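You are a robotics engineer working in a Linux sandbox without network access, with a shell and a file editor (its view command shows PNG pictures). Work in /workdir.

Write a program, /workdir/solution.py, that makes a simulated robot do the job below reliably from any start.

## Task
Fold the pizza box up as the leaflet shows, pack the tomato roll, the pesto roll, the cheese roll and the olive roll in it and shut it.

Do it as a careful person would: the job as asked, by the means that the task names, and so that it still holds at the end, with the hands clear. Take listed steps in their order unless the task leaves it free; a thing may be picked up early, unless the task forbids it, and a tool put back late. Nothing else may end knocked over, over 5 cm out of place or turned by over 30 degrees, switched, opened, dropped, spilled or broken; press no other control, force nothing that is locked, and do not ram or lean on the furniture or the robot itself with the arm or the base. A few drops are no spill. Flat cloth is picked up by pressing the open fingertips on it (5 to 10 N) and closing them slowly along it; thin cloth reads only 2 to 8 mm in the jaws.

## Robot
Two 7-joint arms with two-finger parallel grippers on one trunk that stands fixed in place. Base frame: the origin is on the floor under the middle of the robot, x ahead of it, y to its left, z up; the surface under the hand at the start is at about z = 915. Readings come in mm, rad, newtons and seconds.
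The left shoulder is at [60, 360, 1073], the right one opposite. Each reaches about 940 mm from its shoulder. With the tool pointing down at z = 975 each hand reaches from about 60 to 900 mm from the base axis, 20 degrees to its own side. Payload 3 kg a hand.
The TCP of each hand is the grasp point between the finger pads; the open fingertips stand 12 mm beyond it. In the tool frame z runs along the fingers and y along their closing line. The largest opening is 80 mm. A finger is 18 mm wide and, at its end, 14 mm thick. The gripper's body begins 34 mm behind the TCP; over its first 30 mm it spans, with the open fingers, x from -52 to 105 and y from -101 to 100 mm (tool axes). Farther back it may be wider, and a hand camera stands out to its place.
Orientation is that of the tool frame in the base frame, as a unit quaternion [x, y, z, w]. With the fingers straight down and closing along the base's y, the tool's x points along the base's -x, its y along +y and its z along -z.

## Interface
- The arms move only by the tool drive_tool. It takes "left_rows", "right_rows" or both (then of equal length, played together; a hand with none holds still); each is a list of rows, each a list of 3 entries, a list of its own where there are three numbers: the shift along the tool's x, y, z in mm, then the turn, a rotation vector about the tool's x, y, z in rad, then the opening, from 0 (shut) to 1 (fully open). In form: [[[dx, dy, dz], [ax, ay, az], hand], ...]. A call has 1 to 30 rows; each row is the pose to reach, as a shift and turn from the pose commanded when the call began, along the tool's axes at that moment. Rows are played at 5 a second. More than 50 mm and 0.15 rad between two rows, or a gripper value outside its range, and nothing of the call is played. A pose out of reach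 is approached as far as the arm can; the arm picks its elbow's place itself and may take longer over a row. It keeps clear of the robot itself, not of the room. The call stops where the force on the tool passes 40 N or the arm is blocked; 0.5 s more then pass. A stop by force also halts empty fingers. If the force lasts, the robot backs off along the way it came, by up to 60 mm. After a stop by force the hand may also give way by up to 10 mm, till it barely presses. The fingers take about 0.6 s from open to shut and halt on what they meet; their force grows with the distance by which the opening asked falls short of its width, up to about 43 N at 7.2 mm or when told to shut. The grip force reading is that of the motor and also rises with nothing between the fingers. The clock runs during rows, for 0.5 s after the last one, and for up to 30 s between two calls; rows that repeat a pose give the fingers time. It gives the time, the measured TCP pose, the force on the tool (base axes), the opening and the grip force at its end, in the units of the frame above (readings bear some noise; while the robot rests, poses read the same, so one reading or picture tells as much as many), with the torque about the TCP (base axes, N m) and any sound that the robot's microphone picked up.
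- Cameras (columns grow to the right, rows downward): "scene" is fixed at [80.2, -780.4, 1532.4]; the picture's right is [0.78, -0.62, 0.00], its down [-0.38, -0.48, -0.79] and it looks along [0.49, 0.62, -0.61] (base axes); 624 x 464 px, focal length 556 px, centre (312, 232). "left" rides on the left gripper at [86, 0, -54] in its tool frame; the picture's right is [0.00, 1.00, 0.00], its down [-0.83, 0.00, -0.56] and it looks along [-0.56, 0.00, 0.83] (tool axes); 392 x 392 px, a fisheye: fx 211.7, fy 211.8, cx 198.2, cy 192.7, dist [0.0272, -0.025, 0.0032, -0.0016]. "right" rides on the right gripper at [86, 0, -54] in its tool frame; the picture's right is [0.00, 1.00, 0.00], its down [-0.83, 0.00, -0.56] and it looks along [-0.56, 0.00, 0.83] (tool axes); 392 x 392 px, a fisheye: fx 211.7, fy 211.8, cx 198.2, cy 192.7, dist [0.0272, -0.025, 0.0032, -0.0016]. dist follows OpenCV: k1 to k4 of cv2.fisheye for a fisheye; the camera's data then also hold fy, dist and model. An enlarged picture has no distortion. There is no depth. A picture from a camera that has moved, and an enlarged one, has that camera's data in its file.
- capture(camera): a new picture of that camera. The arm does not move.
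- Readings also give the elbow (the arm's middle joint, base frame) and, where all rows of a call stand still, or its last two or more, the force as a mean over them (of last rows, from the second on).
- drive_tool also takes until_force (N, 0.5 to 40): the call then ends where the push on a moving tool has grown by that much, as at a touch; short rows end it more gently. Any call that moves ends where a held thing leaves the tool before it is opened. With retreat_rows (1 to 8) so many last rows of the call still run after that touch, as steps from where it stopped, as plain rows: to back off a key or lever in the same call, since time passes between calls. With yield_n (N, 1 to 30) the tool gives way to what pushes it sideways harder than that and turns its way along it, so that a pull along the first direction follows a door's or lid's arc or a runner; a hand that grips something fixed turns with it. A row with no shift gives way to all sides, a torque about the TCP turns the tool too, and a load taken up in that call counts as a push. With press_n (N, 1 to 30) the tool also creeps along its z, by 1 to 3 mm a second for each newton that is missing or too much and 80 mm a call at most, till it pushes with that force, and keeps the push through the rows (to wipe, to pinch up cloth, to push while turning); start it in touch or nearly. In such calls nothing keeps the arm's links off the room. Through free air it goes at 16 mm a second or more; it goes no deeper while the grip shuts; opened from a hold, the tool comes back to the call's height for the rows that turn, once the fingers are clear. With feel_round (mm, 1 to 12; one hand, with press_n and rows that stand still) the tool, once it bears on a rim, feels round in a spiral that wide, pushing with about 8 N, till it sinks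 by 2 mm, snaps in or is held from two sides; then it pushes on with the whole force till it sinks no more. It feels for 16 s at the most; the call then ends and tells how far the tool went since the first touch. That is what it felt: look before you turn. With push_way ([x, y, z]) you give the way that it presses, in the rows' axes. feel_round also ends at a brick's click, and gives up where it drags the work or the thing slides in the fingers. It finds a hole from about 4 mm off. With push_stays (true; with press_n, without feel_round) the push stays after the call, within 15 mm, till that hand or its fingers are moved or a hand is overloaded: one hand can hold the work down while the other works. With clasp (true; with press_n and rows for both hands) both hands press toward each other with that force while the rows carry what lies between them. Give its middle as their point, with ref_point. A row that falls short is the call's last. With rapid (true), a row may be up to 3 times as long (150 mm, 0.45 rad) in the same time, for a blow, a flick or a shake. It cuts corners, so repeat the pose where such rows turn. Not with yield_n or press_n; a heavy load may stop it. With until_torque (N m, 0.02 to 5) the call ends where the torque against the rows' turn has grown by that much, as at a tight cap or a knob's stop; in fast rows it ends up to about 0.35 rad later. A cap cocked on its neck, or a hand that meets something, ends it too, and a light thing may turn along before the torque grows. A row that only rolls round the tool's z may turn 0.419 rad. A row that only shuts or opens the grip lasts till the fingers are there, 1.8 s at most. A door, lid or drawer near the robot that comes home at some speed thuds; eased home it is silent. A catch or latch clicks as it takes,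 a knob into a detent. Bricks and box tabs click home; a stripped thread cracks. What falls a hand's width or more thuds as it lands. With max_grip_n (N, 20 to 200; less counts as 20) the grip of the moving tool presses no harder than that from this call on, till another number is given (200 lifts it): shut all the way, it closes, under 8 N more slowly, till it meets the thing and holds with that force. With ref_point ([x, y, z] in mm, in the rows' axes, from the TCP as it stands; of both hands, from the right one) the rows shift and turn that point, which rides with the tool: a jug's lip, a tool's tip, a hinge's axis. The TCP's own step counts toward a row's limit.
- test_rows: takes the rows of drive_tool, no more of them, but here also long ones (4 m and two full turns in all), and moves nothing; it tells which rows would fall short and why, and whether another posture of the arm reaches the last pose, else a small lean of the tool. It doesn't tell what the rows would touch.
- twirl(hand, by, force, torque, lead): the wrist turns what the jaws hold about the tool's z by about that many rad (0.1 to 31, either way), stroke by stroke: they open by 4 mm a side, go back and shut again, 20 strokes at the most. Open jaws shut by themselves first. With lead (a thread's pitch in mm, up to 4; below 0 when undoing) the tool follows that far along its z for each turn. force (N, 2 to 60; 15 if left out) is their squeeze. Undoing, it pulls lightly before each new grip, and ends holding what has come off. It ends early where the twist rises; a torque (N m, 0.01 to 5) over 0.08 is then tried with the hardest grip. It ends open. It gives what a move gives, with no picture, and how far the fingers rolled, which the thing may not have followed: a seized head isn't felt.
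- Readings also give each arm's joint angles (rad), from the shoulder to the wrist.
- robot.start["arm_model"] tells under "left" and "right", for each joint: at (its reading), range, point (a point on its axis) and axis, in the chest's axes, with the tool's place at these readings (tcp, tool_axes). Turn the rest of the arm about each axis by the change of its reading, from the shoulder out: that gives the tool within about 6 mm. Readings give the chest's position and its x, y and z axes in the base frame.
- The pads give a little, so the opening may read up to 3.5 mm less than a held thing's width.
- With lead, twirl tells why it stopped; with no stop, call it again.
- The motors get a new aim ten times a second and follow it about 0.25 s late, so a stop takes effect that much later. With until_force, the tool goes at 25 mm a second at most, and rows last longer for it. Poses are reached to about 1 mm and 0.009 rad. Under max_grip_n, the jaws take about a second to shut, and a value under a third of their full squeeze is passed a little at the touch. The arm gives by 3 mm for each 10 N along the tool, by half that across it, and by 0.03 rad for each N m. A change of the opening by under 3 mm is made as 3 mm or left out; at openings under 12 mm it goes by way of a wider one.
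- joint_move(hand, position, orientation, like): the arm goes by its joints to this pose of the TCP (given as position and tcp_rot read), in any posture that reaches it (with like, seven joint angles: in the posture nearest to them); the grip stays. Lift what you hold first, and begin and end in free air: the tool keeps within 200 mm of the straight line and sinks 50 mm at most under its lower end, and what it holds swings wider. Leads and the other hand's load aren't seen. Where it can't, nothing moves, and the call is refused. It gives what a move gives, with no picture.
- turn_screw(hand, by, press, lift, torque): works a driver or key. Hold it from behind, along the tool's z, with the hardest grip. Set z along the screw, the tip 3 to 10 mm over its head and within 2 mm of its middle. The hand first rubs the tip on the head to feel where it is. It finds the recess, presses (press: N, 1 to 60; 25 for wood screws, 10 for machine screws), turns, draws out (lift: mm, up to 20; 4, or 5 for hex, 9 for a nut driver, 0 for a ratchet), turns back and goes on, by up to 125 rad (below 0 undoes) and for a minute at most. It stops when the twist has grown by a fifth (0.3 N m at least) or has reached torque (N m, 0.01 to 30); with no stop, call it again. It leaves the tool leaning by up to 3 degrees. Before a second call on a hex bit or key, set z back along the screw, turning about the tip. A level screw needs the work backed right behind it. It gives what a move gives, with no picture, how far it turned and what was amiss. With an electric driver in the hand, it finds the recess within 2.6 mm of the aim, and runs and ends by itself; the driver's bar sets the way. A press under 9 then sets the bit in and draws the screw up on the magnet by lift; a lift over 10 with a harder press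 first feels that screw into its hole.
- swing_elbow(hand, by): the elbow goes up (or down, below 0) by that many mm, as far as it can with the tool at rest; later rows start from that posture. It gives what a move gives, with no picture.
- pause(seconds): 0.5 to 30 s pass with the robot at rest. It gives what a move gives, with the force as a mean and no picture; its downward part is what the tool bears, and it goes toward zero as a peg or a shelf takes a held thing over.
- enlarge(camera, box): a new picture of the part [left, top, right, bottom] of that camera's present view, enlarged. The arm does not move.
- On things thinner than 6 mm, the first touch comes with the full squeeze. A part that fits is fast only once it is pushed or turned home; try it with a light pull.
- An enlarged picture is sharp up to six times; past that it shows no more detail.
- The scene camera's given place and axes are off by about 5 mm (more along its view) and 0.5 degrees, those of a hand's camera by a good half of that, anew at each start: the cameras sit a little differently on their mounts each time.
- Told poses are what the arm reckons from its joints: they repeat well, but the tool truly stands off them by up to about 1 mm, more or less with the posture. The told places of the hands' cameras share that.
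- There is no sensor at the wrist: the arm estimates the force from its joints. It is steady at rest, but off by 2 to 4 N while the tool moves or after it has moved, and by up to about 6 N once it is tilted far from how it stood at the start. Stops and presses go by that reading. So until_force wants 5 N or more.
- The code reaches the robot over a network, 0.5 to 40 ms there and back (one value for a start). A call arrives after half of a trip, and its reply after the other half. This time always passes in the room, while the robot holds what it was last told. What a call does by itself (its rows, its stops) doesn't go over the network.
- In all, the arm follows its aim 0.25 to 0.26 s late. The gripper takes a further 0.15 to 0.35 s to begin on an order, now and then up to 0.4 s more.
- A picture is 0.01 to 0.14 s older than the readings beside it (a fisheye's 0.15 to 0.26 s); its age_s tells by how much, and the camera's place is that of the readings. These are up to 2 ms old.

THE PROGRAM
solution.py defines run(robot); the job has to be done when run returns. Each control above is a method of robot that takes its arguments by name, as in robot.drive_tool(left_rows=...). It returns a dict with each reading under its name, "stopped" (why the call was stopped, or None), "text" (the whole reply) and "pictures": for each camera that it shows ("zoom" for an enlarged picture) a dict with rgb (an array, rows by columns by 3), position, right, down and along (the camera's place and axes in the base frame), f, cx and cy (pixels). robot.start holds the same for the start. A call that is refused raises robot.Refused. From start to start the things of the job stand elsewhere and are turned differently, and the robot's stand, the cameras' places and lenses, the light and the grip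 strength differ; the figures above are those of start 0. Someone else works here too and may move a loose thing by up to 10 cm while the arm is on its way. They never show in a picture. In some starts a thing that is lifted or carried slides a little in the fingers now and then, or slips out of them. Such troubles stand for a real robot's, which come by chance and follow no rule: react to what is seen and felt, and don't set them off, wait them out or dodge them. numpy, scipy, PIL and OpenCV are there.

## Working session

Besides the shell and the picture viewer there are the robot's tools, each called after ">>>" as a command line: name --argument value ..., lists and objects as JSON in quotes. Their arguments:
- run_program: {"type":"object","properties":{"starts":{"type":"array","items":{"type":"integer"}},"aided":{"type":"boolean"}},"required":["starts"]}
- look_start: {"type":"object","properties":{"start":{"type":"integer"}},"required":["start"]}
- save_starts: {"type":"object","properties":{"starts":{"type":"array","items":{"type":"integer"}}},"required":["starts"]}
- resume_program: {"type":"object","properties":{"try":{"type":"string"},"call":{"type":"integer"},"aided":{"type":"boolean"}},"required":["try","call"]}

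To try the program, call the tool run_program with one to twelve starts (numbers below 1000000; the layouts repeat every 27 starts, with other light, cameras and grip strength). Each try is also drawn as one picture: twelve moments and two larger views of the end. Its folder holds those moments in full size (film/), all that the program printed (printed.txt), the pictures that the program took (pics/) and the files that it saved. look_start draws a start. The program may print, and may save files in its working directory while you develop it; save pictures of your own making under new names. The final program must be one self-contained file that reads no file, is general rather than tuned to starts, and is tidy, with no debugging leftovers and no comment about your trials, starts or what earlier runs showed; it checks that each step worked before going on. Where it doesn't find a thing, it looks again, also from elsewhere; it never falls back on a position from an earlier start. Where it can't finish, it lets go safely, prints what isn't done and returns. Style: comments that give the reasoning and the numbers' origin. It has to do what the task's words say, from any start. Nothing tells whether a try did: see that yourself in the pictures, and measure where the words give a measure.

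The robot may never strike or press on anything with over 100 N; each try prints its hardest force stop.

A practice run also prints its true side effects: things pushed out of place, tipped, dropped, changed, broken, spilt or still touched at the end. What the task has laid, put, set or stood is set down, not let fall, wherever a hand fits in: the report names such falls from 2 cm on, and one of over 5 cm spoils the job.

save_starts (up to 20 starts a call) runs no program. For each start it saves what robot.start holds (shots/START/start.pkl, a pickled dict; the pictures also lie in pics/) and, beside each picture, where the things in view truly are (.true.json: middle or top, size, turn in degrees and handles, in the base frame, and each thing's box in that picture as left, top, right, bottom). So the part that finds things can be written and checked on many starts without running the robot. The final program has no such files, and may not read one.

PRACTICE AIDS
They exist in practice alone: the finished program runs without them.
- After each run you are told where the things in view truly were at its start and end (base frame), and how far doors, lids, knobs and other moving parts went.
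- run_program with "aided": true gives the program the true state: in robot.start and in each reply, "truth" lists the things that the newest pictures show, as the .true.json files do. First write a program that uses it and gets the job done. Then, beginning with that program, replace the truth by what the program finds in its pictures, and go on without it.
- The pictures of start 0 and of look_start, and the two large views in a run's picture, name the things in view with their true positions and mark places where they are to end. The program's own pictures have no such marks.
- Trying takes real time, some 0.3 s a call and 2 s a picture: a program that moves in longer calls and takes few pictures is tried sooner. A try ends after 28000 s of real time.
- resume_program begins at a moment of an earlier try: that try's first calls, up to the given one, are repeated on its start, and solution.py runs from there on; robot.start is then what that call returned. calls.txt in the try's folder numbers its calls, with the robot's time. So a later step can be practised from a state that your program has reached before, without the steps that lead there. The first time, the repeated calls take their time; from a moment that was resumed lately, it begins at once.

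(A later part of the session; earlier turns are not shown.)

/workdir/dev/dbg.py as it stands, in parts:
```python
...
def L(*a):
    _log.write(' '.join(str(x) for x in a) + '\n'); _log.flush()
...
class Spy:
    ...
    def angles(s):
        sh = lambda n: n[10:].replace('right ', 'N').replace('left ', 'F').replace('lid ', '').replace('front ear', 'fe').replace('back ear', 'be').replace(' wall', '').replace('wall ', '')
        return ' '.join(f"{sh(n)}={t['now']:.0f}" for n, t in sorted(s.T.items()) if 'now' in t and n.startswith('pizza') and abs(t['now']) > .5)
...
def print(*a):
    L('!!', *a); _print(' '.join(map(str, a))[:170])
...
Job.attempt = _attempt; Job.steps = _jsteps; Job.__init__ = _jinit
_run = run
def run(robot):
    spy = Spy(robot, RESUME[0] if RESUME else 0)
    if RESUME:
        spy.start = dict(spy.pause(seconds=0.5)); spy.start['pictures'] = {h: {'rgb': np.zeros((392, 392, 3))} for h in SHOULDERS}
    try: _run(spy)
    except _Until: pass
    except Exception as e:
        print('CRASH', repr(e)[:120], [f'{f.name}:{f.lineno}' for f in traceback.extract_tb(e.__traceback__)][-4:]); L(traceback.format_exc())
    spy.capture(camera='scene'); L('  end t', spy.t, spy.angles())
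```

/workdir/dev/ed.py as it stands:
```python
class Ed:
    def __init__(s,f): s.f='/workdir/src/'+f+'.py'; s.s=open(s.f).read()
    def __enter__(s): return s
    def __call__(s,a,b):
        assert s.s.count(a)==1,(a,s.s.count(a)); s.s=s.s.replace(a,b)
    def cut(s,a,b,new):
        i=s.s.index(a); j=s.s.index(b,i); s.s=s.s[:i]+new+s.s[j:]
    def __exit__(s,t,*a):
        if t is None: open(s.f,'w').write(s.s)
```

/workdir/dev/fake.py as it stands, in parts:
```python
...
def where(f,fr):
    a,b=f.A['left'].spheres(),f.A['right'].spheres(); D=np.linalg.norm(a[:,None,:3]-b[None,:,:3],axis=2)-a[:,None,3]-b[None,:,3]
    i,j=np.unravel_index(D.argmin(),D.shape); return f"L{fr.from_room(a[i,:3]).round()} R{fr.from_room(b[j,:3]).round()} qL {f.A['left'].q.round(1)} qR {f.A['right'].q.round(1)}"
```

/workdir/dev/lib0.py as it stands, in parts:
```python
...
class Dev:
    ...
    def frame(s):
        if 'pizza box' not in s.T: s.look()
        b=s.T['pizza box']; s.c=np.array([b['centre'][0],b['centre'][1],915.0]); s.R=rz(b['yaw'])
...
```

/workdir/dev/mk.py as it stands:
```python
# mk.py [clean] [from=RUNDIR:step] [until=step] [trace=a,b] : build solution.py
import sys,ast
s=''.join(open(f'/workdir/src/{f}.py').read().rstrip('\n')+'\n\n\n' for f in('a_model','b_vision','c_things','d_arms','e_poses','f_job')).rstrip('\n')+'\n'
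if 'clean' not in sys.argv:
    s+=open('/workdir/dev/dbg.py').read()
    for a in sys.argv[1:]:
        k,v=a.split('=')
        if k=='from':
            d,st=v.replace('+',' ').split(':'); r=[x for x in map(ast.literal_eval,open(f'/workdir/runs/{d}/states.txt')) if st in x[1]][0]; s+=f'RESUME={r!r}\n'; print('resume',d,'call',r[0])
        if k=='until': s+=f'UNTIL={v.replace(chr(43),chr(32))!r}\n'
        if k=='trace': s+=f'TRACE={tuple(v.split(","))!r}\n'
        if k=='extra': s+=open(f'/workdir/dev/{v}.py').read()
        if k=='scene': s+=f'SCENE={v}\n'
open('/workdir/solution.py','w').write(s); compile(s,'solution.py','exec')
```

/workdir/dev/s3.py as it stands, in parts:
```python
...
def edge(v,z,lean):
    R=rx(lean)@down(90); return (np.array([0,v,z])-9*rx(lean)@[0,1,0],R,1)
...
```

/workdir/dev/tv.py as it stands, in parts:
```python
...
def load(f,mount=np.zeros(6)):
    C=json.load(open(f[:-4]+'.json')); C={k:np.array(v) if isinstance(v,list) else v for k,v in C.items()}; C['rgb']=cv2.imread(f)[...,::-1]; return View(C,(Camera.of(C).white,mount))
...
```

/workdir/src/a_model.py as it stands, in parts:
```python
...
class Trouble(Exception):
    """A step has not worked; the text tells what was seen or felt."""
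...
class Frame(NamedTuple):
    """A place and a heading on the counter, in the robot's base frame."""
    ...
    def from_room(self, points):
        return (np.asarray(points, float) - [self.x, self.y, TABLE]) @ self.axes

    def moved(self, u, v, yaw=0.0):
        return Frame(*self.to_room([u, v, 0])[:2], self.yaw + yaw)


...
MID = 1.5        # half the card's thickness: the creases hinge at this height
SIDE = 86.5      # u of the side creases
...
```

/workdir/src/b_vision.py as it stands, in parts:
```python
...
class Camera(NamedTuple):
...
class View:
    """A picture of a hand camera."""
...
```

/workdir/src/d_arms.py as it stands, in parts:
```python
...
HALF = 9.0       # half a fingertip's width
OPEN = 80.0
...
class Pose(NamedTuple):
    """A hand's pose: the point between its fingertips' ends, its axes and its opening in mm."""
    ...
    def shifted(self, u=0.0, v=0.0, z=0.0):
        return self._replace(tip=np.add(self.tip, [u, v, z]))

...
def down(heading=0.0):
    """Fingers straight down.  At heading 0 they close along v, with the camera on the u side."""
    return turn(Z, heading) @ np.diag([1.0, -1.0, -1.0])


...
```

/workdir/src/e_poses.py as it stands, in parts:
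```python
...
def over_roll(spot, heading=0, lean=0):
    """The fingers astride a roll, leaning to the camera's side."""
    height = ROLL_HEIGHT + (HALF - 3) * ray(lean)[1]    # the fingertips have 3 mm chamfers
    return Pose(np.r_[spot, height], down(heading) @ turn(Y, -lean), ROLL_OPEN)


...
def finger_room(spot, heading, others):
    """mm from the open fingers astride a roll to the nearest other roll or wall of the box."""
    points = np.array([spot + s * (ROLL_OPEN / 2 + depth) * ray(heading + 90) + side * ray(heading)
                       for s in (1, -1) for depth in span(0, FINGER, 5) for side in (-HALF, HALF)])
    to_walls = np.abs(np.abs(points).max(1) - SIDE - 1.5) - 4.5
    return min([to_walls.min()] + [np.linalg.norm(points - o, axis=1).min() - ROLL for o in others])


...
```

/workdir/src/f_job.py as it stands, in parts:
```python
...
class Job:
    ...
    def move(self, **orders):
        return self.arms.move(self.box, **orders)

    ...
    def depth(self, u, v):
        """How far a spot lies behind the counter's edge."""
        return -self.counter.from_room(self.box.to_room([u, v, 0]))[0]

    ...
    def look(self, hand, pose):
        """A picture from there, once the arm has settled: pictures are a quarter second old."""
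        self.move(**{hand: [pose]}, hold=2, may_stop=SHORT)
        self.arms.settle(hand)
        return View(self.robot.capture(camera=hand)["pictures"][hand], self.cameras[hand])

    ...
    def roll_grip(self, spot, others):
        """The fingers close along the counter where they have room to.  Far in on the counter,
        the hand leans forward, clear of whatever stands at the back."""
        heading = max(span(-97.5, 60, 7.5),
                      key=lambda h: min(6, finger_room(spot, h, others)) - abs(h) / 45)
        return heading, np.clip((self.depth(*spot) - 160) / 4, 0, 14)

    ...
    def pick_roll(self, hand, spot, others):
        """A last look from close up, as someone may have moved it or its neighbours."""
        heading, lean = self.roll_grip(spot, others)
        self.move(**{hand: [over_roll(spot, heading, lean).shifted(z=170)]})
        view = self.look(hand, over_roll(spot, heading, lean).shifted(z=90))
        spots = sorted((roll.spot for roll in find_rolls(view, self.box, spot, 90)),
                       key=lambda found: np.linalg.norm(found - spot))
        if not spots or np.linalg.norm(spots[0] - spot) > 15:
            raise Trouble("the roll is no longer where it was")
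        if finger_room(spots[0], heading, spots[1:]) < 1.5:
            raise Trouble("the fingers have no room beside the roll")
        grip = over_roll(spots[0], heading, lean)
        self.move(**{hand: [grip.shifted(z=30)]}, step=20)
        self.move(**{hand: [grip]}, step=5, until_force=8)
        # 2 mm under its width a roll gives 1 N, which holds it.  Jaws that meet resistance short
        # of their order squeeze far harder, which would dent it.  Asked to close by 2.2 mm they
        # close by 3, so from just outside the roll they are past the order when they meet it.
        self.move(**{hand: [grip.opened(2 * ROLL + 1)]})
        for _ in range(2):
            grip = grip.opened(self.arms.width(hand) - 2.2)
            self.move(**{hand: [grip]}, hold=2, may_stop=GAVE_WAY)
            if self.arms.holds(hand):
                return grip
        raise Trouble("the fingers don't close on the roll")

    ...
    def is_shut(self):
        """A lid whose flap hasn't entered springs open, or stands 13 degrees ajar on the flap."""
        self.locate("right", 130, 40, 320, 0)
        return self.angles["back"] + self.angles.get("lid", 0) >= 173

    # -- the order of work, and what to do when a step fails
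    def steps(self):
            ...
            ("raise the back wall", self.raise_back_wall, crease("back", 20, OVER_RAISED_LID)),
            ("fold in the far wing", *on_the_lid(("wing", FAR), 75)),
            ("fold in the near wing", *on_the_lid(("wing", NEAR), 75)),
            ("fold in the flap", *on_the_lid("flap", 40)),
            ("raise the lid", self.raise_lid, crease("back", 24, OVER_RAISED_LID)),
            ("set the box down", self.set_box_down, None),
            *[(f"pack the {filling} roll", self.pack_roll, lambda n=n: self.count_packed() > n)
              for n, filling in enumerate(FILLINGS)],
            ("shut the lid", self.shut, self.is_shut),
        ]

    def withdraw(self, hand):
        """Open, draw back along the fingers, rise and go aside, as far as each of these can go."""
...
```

```bash
cd /workdir; cat > /tmp/e5.py <<'E'
exec(open('/workdir/dev/ed.py').read())
with Ed('f_job') as e:
    e.cut('''        """A last look from close up, as someone may have moved it or its neighbours."""''','''        self.move(**{hand: [grip]}, step=5, until_force=8)''','''        """Two more looks on the way down, as someone may move it or its neighbours meanwhile."""
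        heading, lean = self.roll_grip(spot, others)
        self.move(**{hand: [over_roll(spot, heading, lean).shifted(z=170)]})
        for height in 90, 30:
            view = self.look(hand, over_roll(spot, heading, lean).shifted(z=height))
            spots = sorted((roll.spot for roll in find_rolls(view, self.box, spot, 90)),
                           key=lambda found: np.linalg.norm(found - spot))
            if not spots or np.linalg.norm(spots[0] - spot) > 15:
                raise Trouble("the roll is no longer where it was")
            spot = spots[0]
            if finger_room(spot, heading, spots[1:]) < 1.5:
                raise Trouble("the fingers have no room beside the roll")
        grip = over_roll(spot, heading, lean)
        self.move(**{hand: [grip.shifted(z=25)]})
''')
    e('''self.angles.get("lid", 0) >= 173
''','''self.angles.get("lid", 0) >= 171

    def push_box_in(self):
        """For the left hand to reach into it, the box may have had to overhang the edge."""
        if self.depth(SIDE, 0) < 3:
            way = self.depth(SIDE + 15, 0)
            push = Pose([SIDE + MID + HALF, 0, 20], down(), OPEN)
            self.move(right=[push.shifted(12, z=100), push.shifted(12)])
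            self.move(right=[push.shifted(way)], step=8)
            self.move(right=[push.shifted(way + 12), push.shifted(way + 12, z=120)])
            self.box = self.box.moved(way, 0)
''')
    e('''            ("shut the lid", self.shut, self.is_shut),
''','''            ("shut the lid", self.shut, self.is_shut),
            ("push the box onto the counter", self.push_box_in,
             lambda: self.is_shut() and self.depth(SIDE, 0) > 0),
''')
E
python3 /tmp/e5.py; cat >> dev/dbg.py <<'E'
_fr = find_rolls
def find_rolls(view, frame, around, reach):
    r = _fr(view, frame, around, reach)
    if reach == 90: L('  near rolls', np.round([x.spot - around for x in r]).tolist(), 'true', [np.round(frame.from_room(t['centre'])[:2] - around, 1).tolist() for n, t in _spy[0].T.items() if n.endswith(' roll') and np.abs(frame.from_room(t['centre'])[:2] - around).max() < 20])
    return r
E
sed -i 's/^    spy = Spy(robot, RESUME\[0\] if RESUME else 0)/&; _spy[:] = [spy]/; s/^_run = run/_run = run; _spy = []/' dev/dbg.py; python3 dev/dry2.py 1 8 2>&1 | cut -c1-200 | grep -v "square the far"; python3 dev/mk.py
```

```text
start 1 (725.0, -241.0, -167.0) 585
   t 571 farside:76,-213 nearside:90,-213 backwall:60,-98 nearwing:90,-98 boxdown:60,-83
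start 8 (728.0, -338.0, -165.0) 585
   roll 0 right [-33.  33.] [676, 542]
   roll 1 left [ 33. -33.] [666, 703]
   roll 2 right [33. 33.] [605, 477]
   roll 3 right [-33. -33.] [656, 555]
   t 575 nearside:70,-312 wallover:70,-256 backear:90,-247 backwall:60,-250 nearwing:90,-243 boxdown:60,-235
```

>>> run_program --starts '[12,13,5,9]' --aided true

```text
start 12: the program ran to its end; ended at 594 s after 330 calls; force stops 0; side effects: none; picture: runs/074_start12/film.png
truly, at the start (base frame, mm): pizza box middle [674.0, -289.0, 916.0], turned 157.0 degrees; tomato roll middle [664.0, 23.0, 929.0], turned -177.0 degrees; pizza box inside top [673.0, -290.0, 918.0], turned 157.0 degrees; pesto roll middle [748.0, 27.0, 929.0], turned -107.0 degrees; cheese roll middle [660.0, 107.0, 929.0], turned -37.0 degrees; olive roll middle [744.0, 111.0, 929.0], turned 33.0 degrees; pizza box right side middle [572.0, -246.0, 916.0], turned to -0.0 degrees (shut 90.0, open 0.0); pizza box right back ear middle [527.0, -352.0, 916.0], turned to 0.0 degrees (shut 90.0, open 0.0); pizza box back wall middle [629.0, -395.0, 916.0], turned to -0.0 degrees (shut 90.0, open 0.0); pizza box right front ear middle [617.0, -138.0, 916.0], turned to -0.0 degrees (shut 90.0, open 0.0); pizza box front wall middle [718.0, -182.0, 916.0], turned to -0.0 degrees (shut 90.0, open 0.0); pizza box right lid wing middle [492.0, -461.0, 916.0], turned to 0.0 degrees (shut 90.0, open 0.0); pizza box wall top middle [729.0, -157.0, 916.0], turned to -0.0 degrees (shut 90.0, open 0.0); pizza box left side middle [776.0, -331.0, 916.0], turned to -0.0 degrees (shut 90.0, open 0.0); pizza box lid middle [586.0, -497.0, 916.0], turned to -0.0 degrees (shut 90.0, open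 0.0); pizza box left back ear middle [731.0, -437.0, 916.0], turned to 0.0 degrees (shut 90.0, open 0.0)
truly, at the end (base frame, mm): pizza box middle [586.0, -166.0, 916.0], turned 180.0 degrees; tomato roll middle [664.0, 23.0, 929.0], turned -177.0 degrees; pizza box inside top [586.0, -168.0, 918.0], turned 180.0 degrees; pesto roll middle [748.0, 27.0, 929.0], turned -107.0 degrees; cheese roll middle [660.0, 107.0, 929.0], turned -37.0 degrees; olive roll middle [744.0, 111.0, 929.0], turned 33.0 degrees; pizza box lid flap middle [585.0, -436.0, 1065.0], turned to 55.8 degrees (shut 90.0, open 0.0); cracker box flap middle [708.0, -711.0, 1125.0], turned to 0.5 degrees (shut 0.0, open 190.0); pizza box right lid wing middle [504.0, -358.0, 1012.0], turned to 91.9 degrees (shut 90.0, open 0.0); pizza box lid middle [585.0, -367.0, 995.0], turned to 1.1 degrees (shut 90.0, open 0.0); cracker box middle [708.0, -715.0, 1020.0], turned -180.0 degrees; pizza box left lid wing middle [667.0, -359.0, 1012.0], turned to 90.0 degrees (shut 90.0, open 0.0); sugar box flap middle [673.0, -885.0, 1085.0], turned to -0.0 degrees (shut 0.0, open 190.0); dishwasher cancel button middle [548.0, -496.0, 803.0], slid to -0.0 (shut 0.0, open 2.0); pizza box back wall middle [586.0, -277.0, 930.0], turned to 34.9 degrees (shut 90.0, open 0.0); pizza box right back ear middle [526.0, -254.0, 941.0], turned to 89.2 degrees (shut 90.0, open 0.0)
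truly, parts that move: pizza box right side turns from 90 (shut) to 0 (open) degrees: -0 at the start, -0 to 98.2 on the way, 89 at the end; pizza box right back ear turns from 90 (shut) to 0 (open) degrees: 0 at the start, 0 to 150.3 on the way, 89.2 at the end; pizza box back wall turns from 90 (shut) to 0 (open) degrees: -0 at the start, -2.7 to 34.9 on the way, 34.9 at the end; pizza box right front ear turns from 90 (shut) to 0 (open) degrees: -0 at the start, -0 to 124.3 on the way, 89.6 at the end; pizza box front wall turns from 90 (shut) to 0 (open) degrees: -0 at the start, -0 to 90.7 on the way, 89.4 at the end; pizza box right lid wing turns from 90 (shut) to 0 (open) degrees: 0 at the start, -0.1 to 160 on the way, 91.9 at the end; pizza box wall top turns from 90 (shut) to 0 (open) degrees: -0 at the start, -0 to 97.9 on the way, 87.6 at the end; pizza box left side turns from 90 (shut) to 0 (open) degrees: -0 at the start, -0 to 135.6 on the way, 89.1 at the end
pack the tomato roll: the roll is no longer where it was
pack the tomato roll: the roll is no longer where it was
pack the tomato roll: the roll is no longer where it was
pack the tomato roll: the roll is no longer where it was
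Gave up, as it has failed 4 times.  Not done: pack the tomato roll; pack the pesto roll; pack the cheese roll; pack the olive roll; shut the lid; push the box onto the co

start 13: the program ran to its end; ended at 593 s after 331 calls; force stops 0; side effects: none; picture: runs/074_start13/film.png
truly, at the start (base frame, mm): pizza box middle [720.0, -223.0, 916.0], turned 165.0 degrees; tomato roll middle [749.0, 112.0, 929.0], turned -88.0 degrees; pizza box inside top [719.0, -224.0, 918.0], turned 165.0 degrees; pesto roll middle [746.0, 196.0, 929.0], turned -18.0 degrees; cheese roll middle [666.0, 108.0, 929.0], turned 52.0 degrees; olive roll middle [662.0, 192.0, 929.0], turned 122.0 degrees; small baking tin middle [706.0, 152.0, 920.0], turned -88.0 degrees; pizza box right side middle [613.0, -194.0, 916.0], turned to -0.0 degrees (shut 90.0, open 0.0); pizza box right back ear middle [584.0, -306.0, 916.0], turned to 0.0 degrees (shut 90.0, open 0.0); pizza box back wall middle [690.0, -335.0, 916.0], turned to -0.0 degrees (shut 90.0, open 0.0); pizza box right lid wing middle [564.0, -419.0, 916.0], turned to 0.0 degrees (shut 90.0, open 0.0); pizza box right front ear middle [643.0, -81.0, 916.0], turned to -0.0 degrees (shut 90.0, open 0.0); pizza box lid middle [662.0, -441.0, 916.0], turned to 0.0 degrees (shut 90.0, open 0.0); pizza box front wall middle [750.0, -111.0, 916.0], turned to -0.0 degrees (shut 90.0, open 0.0); pizza box left side middle [827.0, -251.0, 916.0], turned to 0.0 degrees (shut 90.0, open 0.0); pizza box left back ear middle [797.0, -362.0, 916.0], turned to 0.0 degrees (shut 90.0, open 0.0)
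truly, at the end (base frame, mm): pizza box middle [643.0, -91.0, 916.0], turned 180.0 degrees; tomato roll middle [749.0, 112.0, 929.0], turned -88.0 degrees; pizza box inside top [643.0, -92.0, 918.0], turned 180.0 degrees; pesto roll middle [746.0, 196.0, 929.0], turned -18.0 degrees; cheese roll middle [666.0, 108.0, 929.0], turned 52.0 degrees; olive roll middle [662.0, 192.0, 929.0], turned 122.0 degrees; pizza box lid flap middle [642.0, -366.0, 1059.0], turned to 56.7 degrees (shut 90.0, open 0.0); cracker box flap middle [758.0, -660.0, 1125.0], turned to -0.0 degrees (shut 0.0, open 190.0); pizza box right lid wing middle [560.0, -286.0, 1009.0], turned to 89.6 degrees (shut 90.0, open 0.0); pizza box lid middle [642.0, -294.0, 991.0], turned to -0.7 degrees (shut 90.0, open 0.0); pizza box left lid wing middle [724.0, -287.0, 1009.0], turned to 91.5 degrees (shut 90.0, open 0.0); cracker box middle [758.0, -665.0, 1020.0], turned 180.0 degrees; pizza box back wall middle [642.0, -202.0, 930.0], turned to 34.3 degrees (shut 90.0, open 0.0); small baking tin middle [706.0, 152.0, 920.0], turned -88.0 degrees; pizza box right back ear middle [583.0, -180.0, 941.0], turned to 88.0 degrees (shut 90.0, open 0.0); kitchen scale tare button middle [876.0, 277.0, 934.0], slid to -0.0 (shut 0.0, open 2.0)
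truly, parts that move: pizza box right side turns from 90 (shut) to 0 (open) degrees: -0 at the start, -0 to 97.7 on the way, 89 at the end; pizza box right back ear turns from 90 (shut) to 0 (open) degrees: 0 at the start, 0 to 151.4 on the way, 88 at the end; pizza box back wall turns from 90 (shut) to 0 (open) degrees: -0 at the start, -2.7 to 34.3 on the way, 34.3 at the end; pizza box right lid wing turns from 90 (shut) to 0 (open) degrees: 0 at the start, -0.1 to 155.6 on the way, 89.6 at the end; pizza box right front ear turns from 90 (shut) to 0 (open) degrees: -0 at the start, -0 to 123.1 on the way, 89.6 at the end; pizza box lid turns from 90 (shut) to 0 (open) degrees: 0 at the start, -3.6 to 10.9 on the way, -0.7 at the end; pizza box front wall turns from 90 (shut) to 0 (open) degrees: -0 at the start, -0 to 90.6 on the way, 89.4 at the end; pizza box left side turns from 90 (shut) to 0 (open) degrees: 0 at the start, 0 to 136.3 on the way, 89 at the end
pack the tomato roll: the roll is no longer where it was
pack the tomato roll: the roll is no longer where it was
pack the tomato roll: the roll is no longer where it was
pack the tomato roll: the roll is no longer where it was
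Gave up, as it has failed 4 times.  Not done: pack the tomato roll; pack the pesto roll; pack the cheese roll; pack the olive roll; shut the lid; push the box onto the co

start 5: the program ran to its end; ended at 602 s after 329 calls; force stops 0; side effects: none; picture: runs/074_start5/film.png
truly, at the start (base frame, mm): pizza box middle [701.0, -186.0, 916.0], turned 176.0 degrees; tomato roll middle [639.0, 230.0, 929.0], turned 90.0 degrees; pizza box inside top [700.0, -188.0, 918.0], turned 176.0 degrees; pesto roll middle [640.0, 146.0, 929.0], turned 160.0 degrees; cheese roll middle [723.0, 230.0, 929.0], turned -130.0 degrees; olive roll middle [724.0, 146.0, 929.0], turned -60.0 degrees; pizza box right side middle [590.0, -179.0, 916.0], turned to 0.0 degrees (shut 90.0, open 0.0); small baking tin middle [681.0, 188.0, 920.0], turned 90.0 degrees; pizza box right back ear middle [583.0, -294.0, 916.0], turned to 0.0 degrees (shut 90.0, open 0.0); pizza box right front ear middle [598.0, -62.0, 916.0], turned to -0.0 degrees (shut 90.0, open 0.0); pizza box back wall middle [693.0, -302.0, 916.0], turned to -0.0 degrees (shut 90.0, open 0.0); pizza box front wall middle [708.0, -71.0, 916.0], turned to -0.0 degrees (shut 90.0, open 0.0); pizza box right lid wing middle [585.0, -409.0, 916.0], turned to 0.0 degrees (shut 90.0, open 0.0); pizza box wall top middle [710.0, -43.0, 916.0], turned to -0.0 degrees (shut 90.0, open 0.0); pizza box inner wall middle [711.0, -16.0, 916.0], turned to 0.0 degrees (shut 90.0, open 0.0); pizza box lid middle [686.0, -412.0, 916.0], turned to 0.0 degrees (shut 90.0, open 0.0)
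truly, at the end (base frame, mm): pizza box middle [614.0, -124.0, 916.0], turned 180.0 degrees; tomato roll middle [639.0, 230.0, 929.0], turned 90.0 degrees; pizza box inside top [614.0, -126.0, 918.0], turned 180.0 degrees; pesto roll middle [640.0, 146.0, 929.0], turned 160.0 degrees; cheese roll middle [723.0, 230.0, 929.0], turned -130.0 degrees; olive roll middle [724.0, 146.0, 929.0], turned -60.0 degrees; pizza box lid flap middle [613.0, -399.0, 1060.0], turned to 55.3 degrees (shut 90.0, open 0.0); cracker box flap middle [708.0, -710.0, 1125.0], turned to -0.0 degrees (shut 0.0, open 190.0); pizza box right lid wing middle [532.0, -319.0, 1010.0], turned to 90.0 degrees (shut 90.0, open 0.0); pizza box lid middle [614.0, -327.0, 992.0], turned to -0.6 degrees (shut 90.0, open 0.0); cracker box middle [708.0, -715.0, 1020.0], turned 180.0 degrees; pizza box left lid wing middle [695.0, -319.0, 1010.0], turned to 92.1 degrees (shut 90.0, open 0.0); small baking tin middle [681.0, 188.0, 920.0], turned 90.0 degrees; pizza box back wall middle [614.0, -236.0, 930.0], turned to 34.6 degrees (shut 90.0, open 0.0); pizza box right back ear middle [554.0, -214.0, 941.0], turned to 86.8 degrees (shut 90.0, open 0.0); kitchen scale tare button middle [826.0, 227.0, 934.0], slid to -0.0 (shut 0.0, open 2.0)
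truly, parts that move: pizza box right side turns from 90 (shut) to 0 (open) degrees: 0 at the start, -0.1 to 98.1 on the way, 89 at the end; pizza box right back ear turns from 90 (shut) to 0 (open) degrees: 0 at the start, 0 to 149.9 on the way, 86.8 at the end; pizza box right front ear turns from 90 (shut) to 0 (open) degrees: -0 at the start, -0 to 122.2 on the way, 89.6 at the end; pizza box back wall turns from 90 (shut) to 0 (open) degrees: -0 at the start, -6.1 to 34.6 on the way, 34.6 at the end; pizza box front wall turns from 90 (shut) to 0 (open) degrees: -0 at the start, -0 to 90.6 on the way, 89.4 at the end; pizza box right lid wing turns from 90 (shut) to 0 (open) degrees: 0 at the start, 0 to 157.3 on the way, 90 at the end; pizza box wall top turns from 90 (shut) to 0 (open) degrees: -0 at the start, -0 to 98 on the way, 86.8 at the end; pizza box inner wall turns from 90 (shut) to 0 (open) degrees: 0 at the start, 0 to 105.7 on the way, 92.3 at the end
start the front wall: stopped in row 8 (right hand): the held thing left the tool; the commanded pose is now the measured one
pack the tomato roll: the roll is no longer where it was
pack the tomato roll: the roll is no longer where it was
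pack the tomato roll: the roll is no longer where it was
pack the tomato roll: the roll is no longer where it was
Gave up, as it has failed 4 times.  Not done: pack the tomato roll; pack the pesto roll; pack the cheese roll; pack the olive roll; shut the lid; push the box onto the co

start 9: the program ran to its end; ended at 615 s after 334 calls; force stops 0; side effects: none; picture: runs/074_start9/film.png
truly, at the start (base frame, mm): pizza box middle [701.0, -257.0, 916.0], turned 153.0 degrees; tomato roll middle [700.0, 117.0, 929.0], turned 12.0 degrees; pizza box inside top [700.0, -259.0, 918.0], turned 153.0 degrees; pesto roll middle [618.0, 99.0, 929.0], turned 82.0 degrees; cheese roll middle [718.0, 35.0, 929.0], turned 152.0 degrees; olive roll middle [635.0, 17.0, 929.0], turned -138.0 degrees; small baking tin middle [668.0, 67.0, 920.0], turned 12.0 degrees; kitchen scale tare button middle [826.0, 177.0, 934.0], slid to -0.0 (shut 0.0, open 2.0); pizza box right back ear middle [551.0, -310.0, 916.0], turned to 0.0 degrees (shut 90.0, open 0.0); pizza box right lid wing middle [508.0, -417.0, 916.0], turned to 0.0 degrees (shut 90.0, open 0.0); pizza box right side middle [602.0, -207.0, 916.0], turned to 0.0 degrees (shut 90.0, open 0.0); pizza box back wall middle [649.0, -361.0, 916.0], turned to -0.0 degrees (shut 90.0, open 0.0); toaster browning dial middle [827.0, 10.0, 953.0], turned to 100.0 degrees (shut 0.0, open 250.0); pizza box lid middle [599.0, -459.0, 916.0], turned to -0.0 degrees (shut 90.0, open 0.0); kitchen scale middle [910.0, 235.0, 924.0], turned -88.0 degrees; kettle switch middle [863.0, 428.0, 953.0], turned to 0.0 degrees (shut 0.0, open 14.0)
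truly, at the end (base frame, mm): pizza box middle [594.0, -181.0, 916.0], turned -180.0 degrees; tomato roll middle [700.0, 117.0, 929.0], turned 12.0 degrees; pizza box inside top [594.0, -182.0, 918.0], turned -180.0 degrees; pesto roll middle [618.0, 99.0, 929.0], turned 82.0 degrees; cheese roll middle [718.0, 35.0, 929.0], turned 152.0 degrees; olive roll middle [635.0, 17.0, 929.0], turned -138.0 degrees; pizza box lid flap middle [595.0, -456.0, 1060.0], turned to 54.4 degrees (shut 90.0, open 0.0); cracker box flap middle [708.0, -760.0, 1125.0], turned to -0.0 degrees (shut 0.0, open 190.0); pizza box right lid wing middle [515.0, -376.0, 1009.0], turned to 96.0 degrees (shut 90.0, open 0.0); pizza box lid middle [595.0, -384.0, 992.0], turned to -0.5 degrees (shut 90.0, open 0.0); cracker box middle [708.0, -764.0, 1020.0], turned -180.0 degrees; pizza box left lid wing middle [676.0, -376.0, 1010.0], turned to 90.5 degrees (shut 90.0, open 0.0); dishwasher cancel button middle [548.0, -546.0, 803.0], slid to -0.0 (shut 0.0, open 2.0); dishwasher start button middle [548.0, -526.0, 803.0], slid to -0.0 (shut 0.0, open 2.0); small baking tin middle [668.0, 67.0, 920.0], turned 12.0 degrees; dishwasher quick button middle [548.0, -503.0, 803.0], slid to -0.0 (shut 0.0, open 2.0)
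truly, parts that move: kitchen scale tare button slides from 0 (shut) to 2 (open) mm: -0 at the start, -0 to -0 on the way, -0 at the end; pizza box right back ear turns from 90 (shut) to 0 (open) degrees: 0 at the start, 0 to 149.9 on the way, 87.1 at the end; pizza box right lid wing turns from 90 (shut) to 0 (open) degrees: 0 at the start, 0 to 161.8 on the way, 96 at the end; pizza box right side turns from 90 (shut) to 0 (open) degrees: 0 at the start, 0 to 97.4 on the way, 89 at the end; pizza box back wall turns from 90 (shut) to 0 (open) degrees: -0 at the start, -6.9 to 34.5 on the way, 34.5 at the end; toaster browning dial turns from 0 (shut) to 250 (open) degrees: 100 at the start, 100 to 100 on the way, 100 at the end; pizza box lid turns from 90 (shut) to 0 (open) degrees: -0 at the start, -3.5 to 10.9 on the way, -0.5 at the end; kettle switch turns from 0 (shut) to 14 (open) degrees: 0 at the start, 0 to 0 on the way, 0 at the end
fold in the near wing: the look shows it undone
pack the tomato roll: the roll is no longer where it was
pack the tomato roll: the roll is no longer where it was
pack the tomato roll: the roll is no longer where it was
pack the tomato roll: the roll is no longer where it was
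Gave up, as it has failed 4 times.  Not done: pack the tomato roll; pack the pesto roll; pack the cheese roll; pack the olive roll; shut the lid; push the box onto the co
```

```bash
cd /workdir; grep -h "near rolls" runs/074_start*/log.txt | cut -c1-150 | awk 'NR%8==1||NR%8==2'; python3 - <<'E'
import glob,re
from PIL import Image
ims=[]
for s in (12,13,5,9):
    L=open(f'/workdir/runs/074_start{s}/calls.txt').read().split('\n')
    ps=sorted(glob.glob(f'/workdir/runs/074_start{s}/pics/*_left.png'))
    ims+= [Image.open(p) for p in ps[-2:]]
W=Image.new('RGB',(392*4,392*2))
for i,m in enumerate(ims): W.paste(m,(392*(i//2),392*(i%2)))
W.save('/workdir/pics/s.png')
E
sed -n 1,60p src/b_vision.py
```

```text
  near rolls [[0.0, 1.0], [5.0, -83.0]] true [[-0.7, 1.2]]
  near rolls [] true [[-0.7, 0.2]]
  near rolls [[6.0, -82.0], [89.0, -76.0], [0.0, 1.0], [83.0, 7.0]] true [[0.1, 1.6]]
  near rolls [[6.0, -83.0], [83.0, 6.0]] true [[0.1, 0.6]]
  near rolls [[-1.0, 83.0], [0.0, 1.0]] true [[-1.7, -0.2]]
  near rolls [] true [[-1.7, -1.2]]
  near rolls [[81.0, 17.0], [0.0, 0.0], [-18.0, 81.0], [63.0, 99.0]] true [[0.3, -1.0]]
  near rolls [[81.0, 17.0]] true [[0.3, -1.0]]
# -------------------------------------------------------------------------------- vision
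# Hue is (log G/R, log B/G), counted from that of the gripper's white body, which is in every
# hand picture.  It hardly changes with the light: card reads (-0.3, -0.52) and the wooden counter
# (-0.5, -1.05).  Only in deep shade, where card is lit by other card, its hue is deeper.

CARD_HUE, SHADE_HUE, HUE_SPREAD = (-0.30, -0.52), (-0.10, -0.18), (0.14, 0.16)
MOUNT_ERROR = np.array([3, 3, 5, 0.3, 0.3, 0.3])    # mm and degrees, from the task


class Camera(NamedTuple):
    white: np.ndarray    # the colour that it gives the gripper's body in the start's free light
    mount: np.ndarray    # shift and turn by which it sits off its told place, in its own axes

    @classmethod
    def of(cls, picture):
        return cls(np.median(picture["rgb"][365:385, 170:230].reshape(-1, 3), axis=0), np.zeros(6))


class View:
    """A picture of a hand camera."""

    def __init__(self, picture, camera):
        self.lens, (self.white, self.mount) = picture, camera
        self.rgb = picture["rgb"].astype(np.float32)
        self.told_axes = np.column_stack([picture[k] for k in ("right", "down", "along")])

    def place(self, mount=None):
        mount = self.mount if mount is None else mount
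        return (self.lens["position"] + self.told_axes @ mount[:3],
                self.told_axes @ turn(mount[3:], 1))

    def project(self, points, mount=None):
        position, axes = self.place(mount)
        seen = (points - position) @ axes
        off_axis = np.minimum(np.arctan2(np.hypot(seen[..., 0], seen[..., 1]), seen[..., 2]), 1.6)
        radius = off_axis * np.polyval([*self.lens["dist"][::-1], 1], off_axis ** 2)
        return (unit(seen[..., :2]) * radius[..., None] * [self.lens["f"], self.lens["fy"]]
                + [self.lens["cx"], self.lens["cy"]])

    def shows(self, pixels):
        """Whether pixels are inside the lens's circle and above the fingers."""
        x, y = pixels[..., 0], pixels[..., 1]
        inside = np.hypot(x - self.lens["cx"], y - self.lens["cy"]) < 212
        return inside & (x > 6) & (x < 385) & (y > 6) & (y < 243)

    def colour(self, pixels):
        grid = pixels.reshape(len(pixels), -1, 2).astype(np.float32)
        return cv2.remap(self.rgb, grid, None, cv2.INTER_LINEAR).reshape(*pixels.shape[:-1], 3)

    def hue(self, rgb):
        return np.diff(np.log(rgb + 2) - np.log(self.white + 2), axis=-1)

    def cardness(self, rgb):
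        shade = np.interp(rgb[..., :1] / self.white[0], [0.2, 0.35], [1, 0])
        off = (self.hue(rgb) - CARD_HUE - shade * SHADE_HUE) / HUE_SPREAD
        return np.exp(-0.5 * (off ** 2).sum(-1))

    def from_above(self, frame, us, vs, z):
        """The level plane at height z, resampled on a grid: colours, and where it is seen."""
        grid = np.stack([*np.meshgrid(us, vs, indexing="ij"), np.full((len(us), len(vs)), z)], -1)
```

View /workdir/pics/s.png

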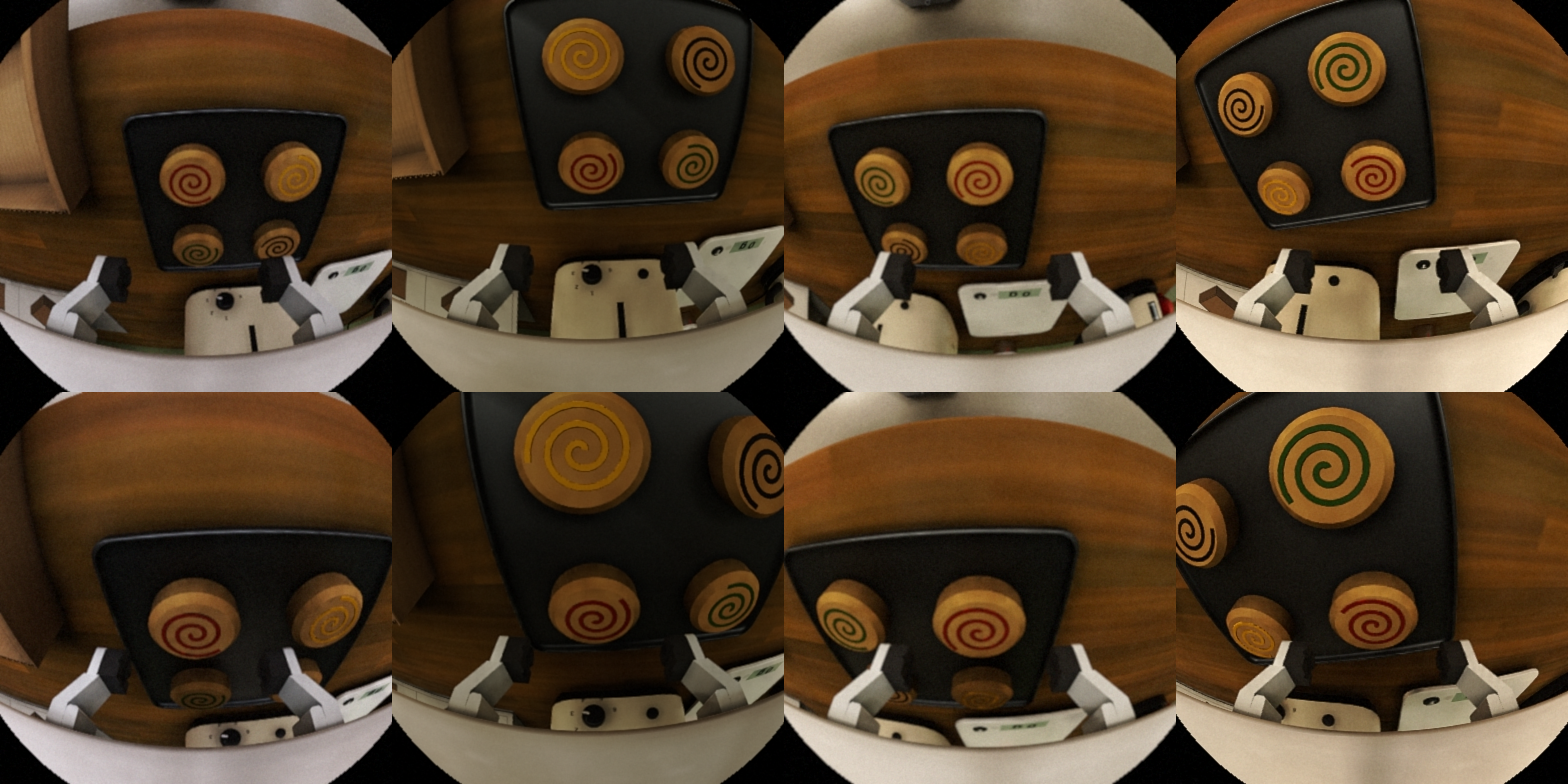

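```bash
cd /workdir; cat > /tmp/e6.py <<'E'
exec(open('/workdir/dev/ed.py').read())
with Ed('b_vision') as e:
    e('''        """Whether pixels are inside the lens's circle and above the fingers."""''','''        """Whether pixels are inside the lens's circle, and above the open fingers or between them."""'''.replace("inside the lens's circle, and above the open fingers or between them","inside the lens's circle, and above or between the open fingers"))
    e('''        return inside & (x > 6) & (x < 385) & (y > 6) & (y < 243)''','''        lowest = np.where(np.abs(x - self.lens["cx"]) < 48, 280, 243)
        return inside & (x > 6) & (x < 385) & (y > 6) & (y < lowest)''')
E
python3 /tmp/e6.py; cat > /tmp/t.py <<'E'
import glob,json,pickle,numpy as np
from PIL import Image
exec(''.join(open(f'/workdir/src/{f}.py').read()+'\n\n' for f in('a_model','b_vision','c_things')))
TR={12:(664,23),13:(749,112),5:(639,230),9:(700,117)}
for s in TR:
    d=f'/workdir/runs/074_start{s}'
    vs=[pickle.load(open(p,'rb')) for p in sorted(glob.glob(d+'/v*.pkl'),key=lambda p:int(p.split('/v')[-1][:-4]))]
    for p in sorted(glob.glob(d+'/pics/*_left.png'))[-2:]:
        j=json.load(open(p[:-3]+'json')); j['rgb']=np.array(Image.open(p).convert('RGB'))
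        v=[v for v in vs if v['lens']['f']==j['f'] and v['mount'].any()][-1]
        for k in('position','right','down','along'): j[k]=np.array(j[k])
        print(s,[np.round(r.spot).tolist() for r in find_rolls(View(j,Camera(v['white'],v['mount'])),Frame(*TR[s],180),(0,0),90)])
E
python3 /tmp/t.py; L=runs/074_start5/log.txt; grep -B3 -A3 "^!! start the front" $L | cut -c1-170; awk '/== start the front/,/== roll the/' $L | grep "fit\|==" | cut -c1-200; awk '/== fold in the near wing/,/== fold in the flap/' runs/074_start9/log.txt | cut -c1-210 | grep -v "look"
```

```text
12 [[-2.0, 1.0], [2.0, -86.0], [-89.0, -2.0]]
12 [[-5.0, 1.0]]
13 [[91.0, -84.0], [8.0, -88.0], [4.0, -5.0], [88.0, -1.0]]
13 [[88.0, -1.0], [5.0, -4.0], [9.0, -87.0]]
5 [[0.0, 87.0], [1.0, 2.0], [-85.0, 2.0]]
5 [[-1.0, 1.0]]
9 [[78.0, 16.0], [-3.0, -1.0], [-20.0, 80.0], [61.0, 97.0]]
9 [[78.0, 15.0], [-1.0, -2.0]]
    m114 hold_near_side:1064 t236 R [100.   82.7  78.9] e [-0.1 -0.7  0.2] F [ 0.8 -2.1 -2.3] w 65.7 g 0.1  
    m115 hold_near_side:1065 t238 R [90.5 57.5 20.2] e [-0.1 -0.5  0.1] F [ 1.2 -0.  -0.7] w 65.7 g 0.0  
    m116 hold_near_side:1066 t240 R [90.6 57.3 21.4] e [-0.1 -0.7  1.3] F [ 0.8 -0.3  1.8] w 12.9 g 3.5 STOP stopped in row 8 (right hand): the held thing left the tool; 
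!! start the front wall: stopped in row 8 (right hand): the held thing left the tool; the commanded pose is now the measured one
    m117 withdraw:1583 t242 R [90.5 57.3 21.5] e [-0.  -0.   0.1] F [ 1.   0.4 -0.9] w 29.3 g 0.1  
    m118 withdraw:1583 t243 R [98.5 78.8 65.9] e [ 0.   0.4 -0.1] F [ 0.9  0.3 -0.9] w 29.3 g 0.0  
    m119 withdraw:1583 t244 R [ 98.5  78.8 215.3] e [0.  0.3 0.3] F [-2.  -0.6 -1.5] w 29.3 g 0.0  
== start the front wall call 101 t 210
  #126 fit ok [ 629.1 -185.3  175.2] share 0.83 doubt 0.6 front:25/22.8 side+:54/51.7 true-est u -2.0 v 1.6 yaw -0.2 tilt 0 | front=23 inner=1 Fbe=67 Ffe=70 Fside=73 Nfe=67 Nside=52 top=1
== roll the front wall over call 126 t 255
== fold in the near wing call 191 t 391
  at [ 632.8 -245.6  180.1] depth 98.0
    m192 fold_on_lid:1292 t396 L [ 31.5 -92.3  19.9] e [ 0.1 -0.9 -0.7] F [ 1.2  1.  -1.5] w 9.2 g 41.0 R [ 86.4 217.3  83.7] e [-0.1  0.   0.6] F [-0.3 -3.1 -1.8] w 79.9 g 0.1  
    m193 fold_on_lid:1293 t398 R [ 86.8 239.4  23.6] e [ 0.3 -0.6  1.2] F [ 0.3 -2.3 -2.4] w 79.9 g 0.0  
    m194 fold_on_lid:1294 t399 R [ 67.8 239.5  22.5] e [-0.7 -0.5  0.1] F [-0.1 -0.7 -0.2] w 79.9 g 0.0  
    m195 fold_on_lid:1295 t400 L [ 31.7 -88.9  19. ] e [ 0.3 -1.  -1. ] F [-0.5  1.6 -1.1] w 9.2 g 40.7  
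    m196 fold_on_lid:1297 t402 R [ 67.7 240.9   5.2] e [-0.   0.9  1.2] F [-2.   1.5  0.2] w 79.9 g 0.2  
    m197 fold_on_lid:1300 t404 R [ 67.1 240.9   1.9] e [-0.7  0.9 -2.1] F [ 5.2 -1.5 19. ] w 79.9 g 0.5  
    m198 fold_on_lid:1301 t410 R [ 41.5 240.9   9. ] e [-0.7  0.9 -3. ] F [ 9.3 -1.3 23. ] w 28.9 g 0.1  
    m199 fold_on_lid:1302 t414 R [ 41.4 240.9   9. ] e [-0.8  0.9 -3. ] F [ 6.9 -0.2 22.6] w 29.2 g 0.0  
    m200 fold_on_lid:1303 t416 R [ 47.5 240.8  12.3] e [-2.6  0.8 -3.6] F [ 0.9  1.1 22.1] w 45.5 g 0.0  
    m201 fold_on_lid:1306 t418 R [ 49.7 239.8  17.6] e [ -0.4  -0.2 -14.3] F [-0.8 -0.7 -1.8] w 46.6 g 0.8  
    m202 fold_on_lid:1308 t419 R [ 53.9 219.6  69.4] e [ -0.3   0.3 -15.3] F [-2.1 -1.9 -0.7] w 70.7 g 0.0  
  #204 fit ok [ 632.6 -246.1  180.2] share 0.71 doubt 0.7 back:-0/ wing+:0/ true-est u 0.6 v -1.1 yaw -0.2 tilt 1 | front=90 inner=92 Ffe=90 Fwing=91 Fside=89 lid=-1 Nbe=87 Nfe=90 Nside=89 top=89
  at [ 632.6 -246.1  180.2] depth 97.0
    m205 fold_on_lid:1292 t429 L [ 31.6 -93.   20. ] e [ 0.6 -1.  -0.5] F [ 2.  -0.9  1.1] w 9.2 g 41.2 R [ 86.2 217.1  83.5] e [-0.3 -0.1  0.3] F [ 0.1 -1.3 -0.1] w 79.9 g 0.0  
    m206 fold_on_lid:1293 t430 R [ 86.6 240.3  22.2] e [ 0.1  0.3 -0.2] F [-0.2 -1.4 -0.3] w 79.9 g 0.1  
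    m207 fold_on_lid:1294 t432 R [ 68.5 240.6  22. ] e [-0.   0.6 -0.4] F [-0.7 -1.4 -2.8] w 79.9 g 0.0  
    m208 fold_on_lid:1295 t433 L [ 31.9 -89.2  18.6] e [ 0.8 -0.7 -1.4] F [-0.5  0.7  0.5] w 9.2 g 40.8  
    m209 fold_on_lid:1297 t434 R [ 68.  240.1   3.9] e [ 0.2  0.1 -0.1] F [-2.2 -0.5 -0.1] w 79.9 g 0.1  
    m210 fold_on_lid:1300 t436 R [ 66.8 240.1   2.4] e [-1.   0.1 -1.6] F [ 3.8 -3.3 19. ] w 79.2 g 0.0  
    m211 fold_on_lid:1301 t443 R [ 41.2 240.3   9. ] e [-1.   0.3 -3. ] F [ 8.9 -3.6 23. ] w 28.9 g 0.0  
    m212 fold_on_lid:1302 t446 R [ 41.  240.3   8.9] e [-1.2  0.3 -3.1] F [ 6.7 -1.7 22.4] w 28.9 g 0.2  
    m213 fold_on_lid:1303 t449 R [ 47.1 240.3  12.1] e [-3.   0.3 -3.8] F [-1.  -1.5 20.8] w 45.1 g 0.0  
    m214 fold_on_lid:1306 t450 R [ 50.9 241.   16.4] e [  0.8   1.  -15.5] F [ 0.6 -2.8 -0.1] w 46.2 g 0.3  
    m215 fold_on_lid:1308 t452 R [ 54.4 219.8  69.2] e [  0.3   0.6 -15.5] F [-1.7 -2.   0.8] w 69.9 g 0.0  
  #217 fit ok [ 632.7 -246.3  180.4] share 0.86 doubt 0.6 back:-0/ wing+:94/ true-est u 0.7 v -1.3 yaw -0.4 tilt 0 | front=90 inner=92 Ffe=90 Fwing=90 Fside=89 lid=-1 Nbe=87 Nfe=90 Nside=89 top=89
== fold in the flap call 217 t 456
```

```bash
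cd /workdir; cat dev/show.py dev/refit.py; python3 dev/show.py 074_start9 204 217
```

```text
# show.py run:n ... : draw the saved fits
exec(open('dev/tv.py').read())
ims=[]
for a in sys.argv[1:]:
    run,n=a.split(':'); v,fr,an,d=pk(glob.glob(f'runs/{run}')[0][5:],int(n))
    im=draw(v,Fit(fr,an,v.mount,0,0)); cv2.putText(im,a,(5,20),0,.6,(0,255,255),1); ims.append(im)
while len(ims)%2: ims.append(0*ims[0])
cv2.imwrite('pics/s.png',np.vstack([np.hstack(ims[i:i+2]) for i in range(0,len(ims),2)]))
# refit.py GLOB : redo the saved fits with the present code; prints those that are off
exec(open('dev/tv.py').read()+open('src/d_arms.py').read()+open('src/e_poses.py').read()+open('src/f_job.py').read())
import re,os
def tn(name):
    if isinstance(name,str): return 'pizza box '+{'front':'front wall','top':'wall top','inner':'inner wall','back':'back wall','lid':'lid','flap':'lid flap'}[name]
    return f"pizza box {'right' if name[1]==1 else 'left'} "+('side' if name[0]=='side' else 'lid wing' if name[0]=='wing' else ('back' if name[2]==1 else 'front')+' ear')
sh=lambda k:k if isinstance(k,str) else k[0]+''.join('+' if x>0 else '-' for x in k[1:])
E_=[];t0=time.time()
for run in sorted(glob.glob('runs/'+sys.argv[1])):
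    log=open(run+'/log.txt').read(); run=run[5:]
    for n in sorted(int(os.path.basename(f)[1:-4]) for f in glob.glob(f'runs/{run}/v*.pkl')):
        v,fr,an,d=pk(run,n); T=d['T']; j=Job.__new__(Job); j.box=Frame(*d['before'][0]); j.angles=dict(d['before'][1]); j.unsure=list(d['free'])
        if 'pizza box' not in T or n==0: continue
        step=re.findall(r'== (.*?) call',log[:log.index(f'#{n} ')])[-1]
        if step.startswith('square') and not j.unsure and 'ear ' in log[log.index(f'#{n} '):].split('\n')[1][:7]: j.unsure=[('ear',1 if 'near' in step else -1,1)]; j.angles[j.unsure[0]]=88
        for k in j.angles:
            if k not in j.unsure and abs(j.angles[k]-T.get(tn(k),{}).get('now',j.angles[k]))>15 and k[0]!='side' or abs(j.angles[k])>130: j.angles[k]=T.get(tn(k),{}).get('now',70)
        j.unsure={k:d.get('other',{}).get(k,j.angles[k]) for k in j.unsure}; un=list(j.unsure); F=[]; mb=match_box
        def match_box(*a): F.append(mb(*a)); return F[-1]
        ok=j.fit(v); match_box=mb; b=T['pizza box']; e=np.r_[j.box.from_room([*b['centre'][:2],915])[:2],wrap(b['yaw']-j.box.yaw)]; s=max(f.share for f in F)
        da=[(sh(k),round(j.angles[k]),T.get(tn(k),{}).get('now')) for k in un]
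        if v.mount.any() and ok: E_.append(e)
        if 'all' in sys.argv or not ok or s<.62 or (v.mount.any() and (np.abs(e)>[3,3,1.5]).any()) or any(t is not None and abs(a-t)>6 for _,a,t in da): print(run[-7:],n,step[-16:],ok,f'{s:.2f}',e.round(1),*da)
print(len(E_),'rms',np.sqrt(np.mean(np.square(E_),0)),'time',round(time.time()-t0))Traceback (most recent call last):
  File "/workdir/dev/show.py", line 5, in <module>
    run,n=a.split(':'); v,fr,an,d=pk(glob.glob(f'runs/{run}')[0][5:],int(n))
    ^^^^^
ValueError: not enough values to unpack (expected 2, got 1)
```

```bash
cd /workdir; python3 dev/show.py 074_start9:204 074_start9:217
```

```text
(no output)
```

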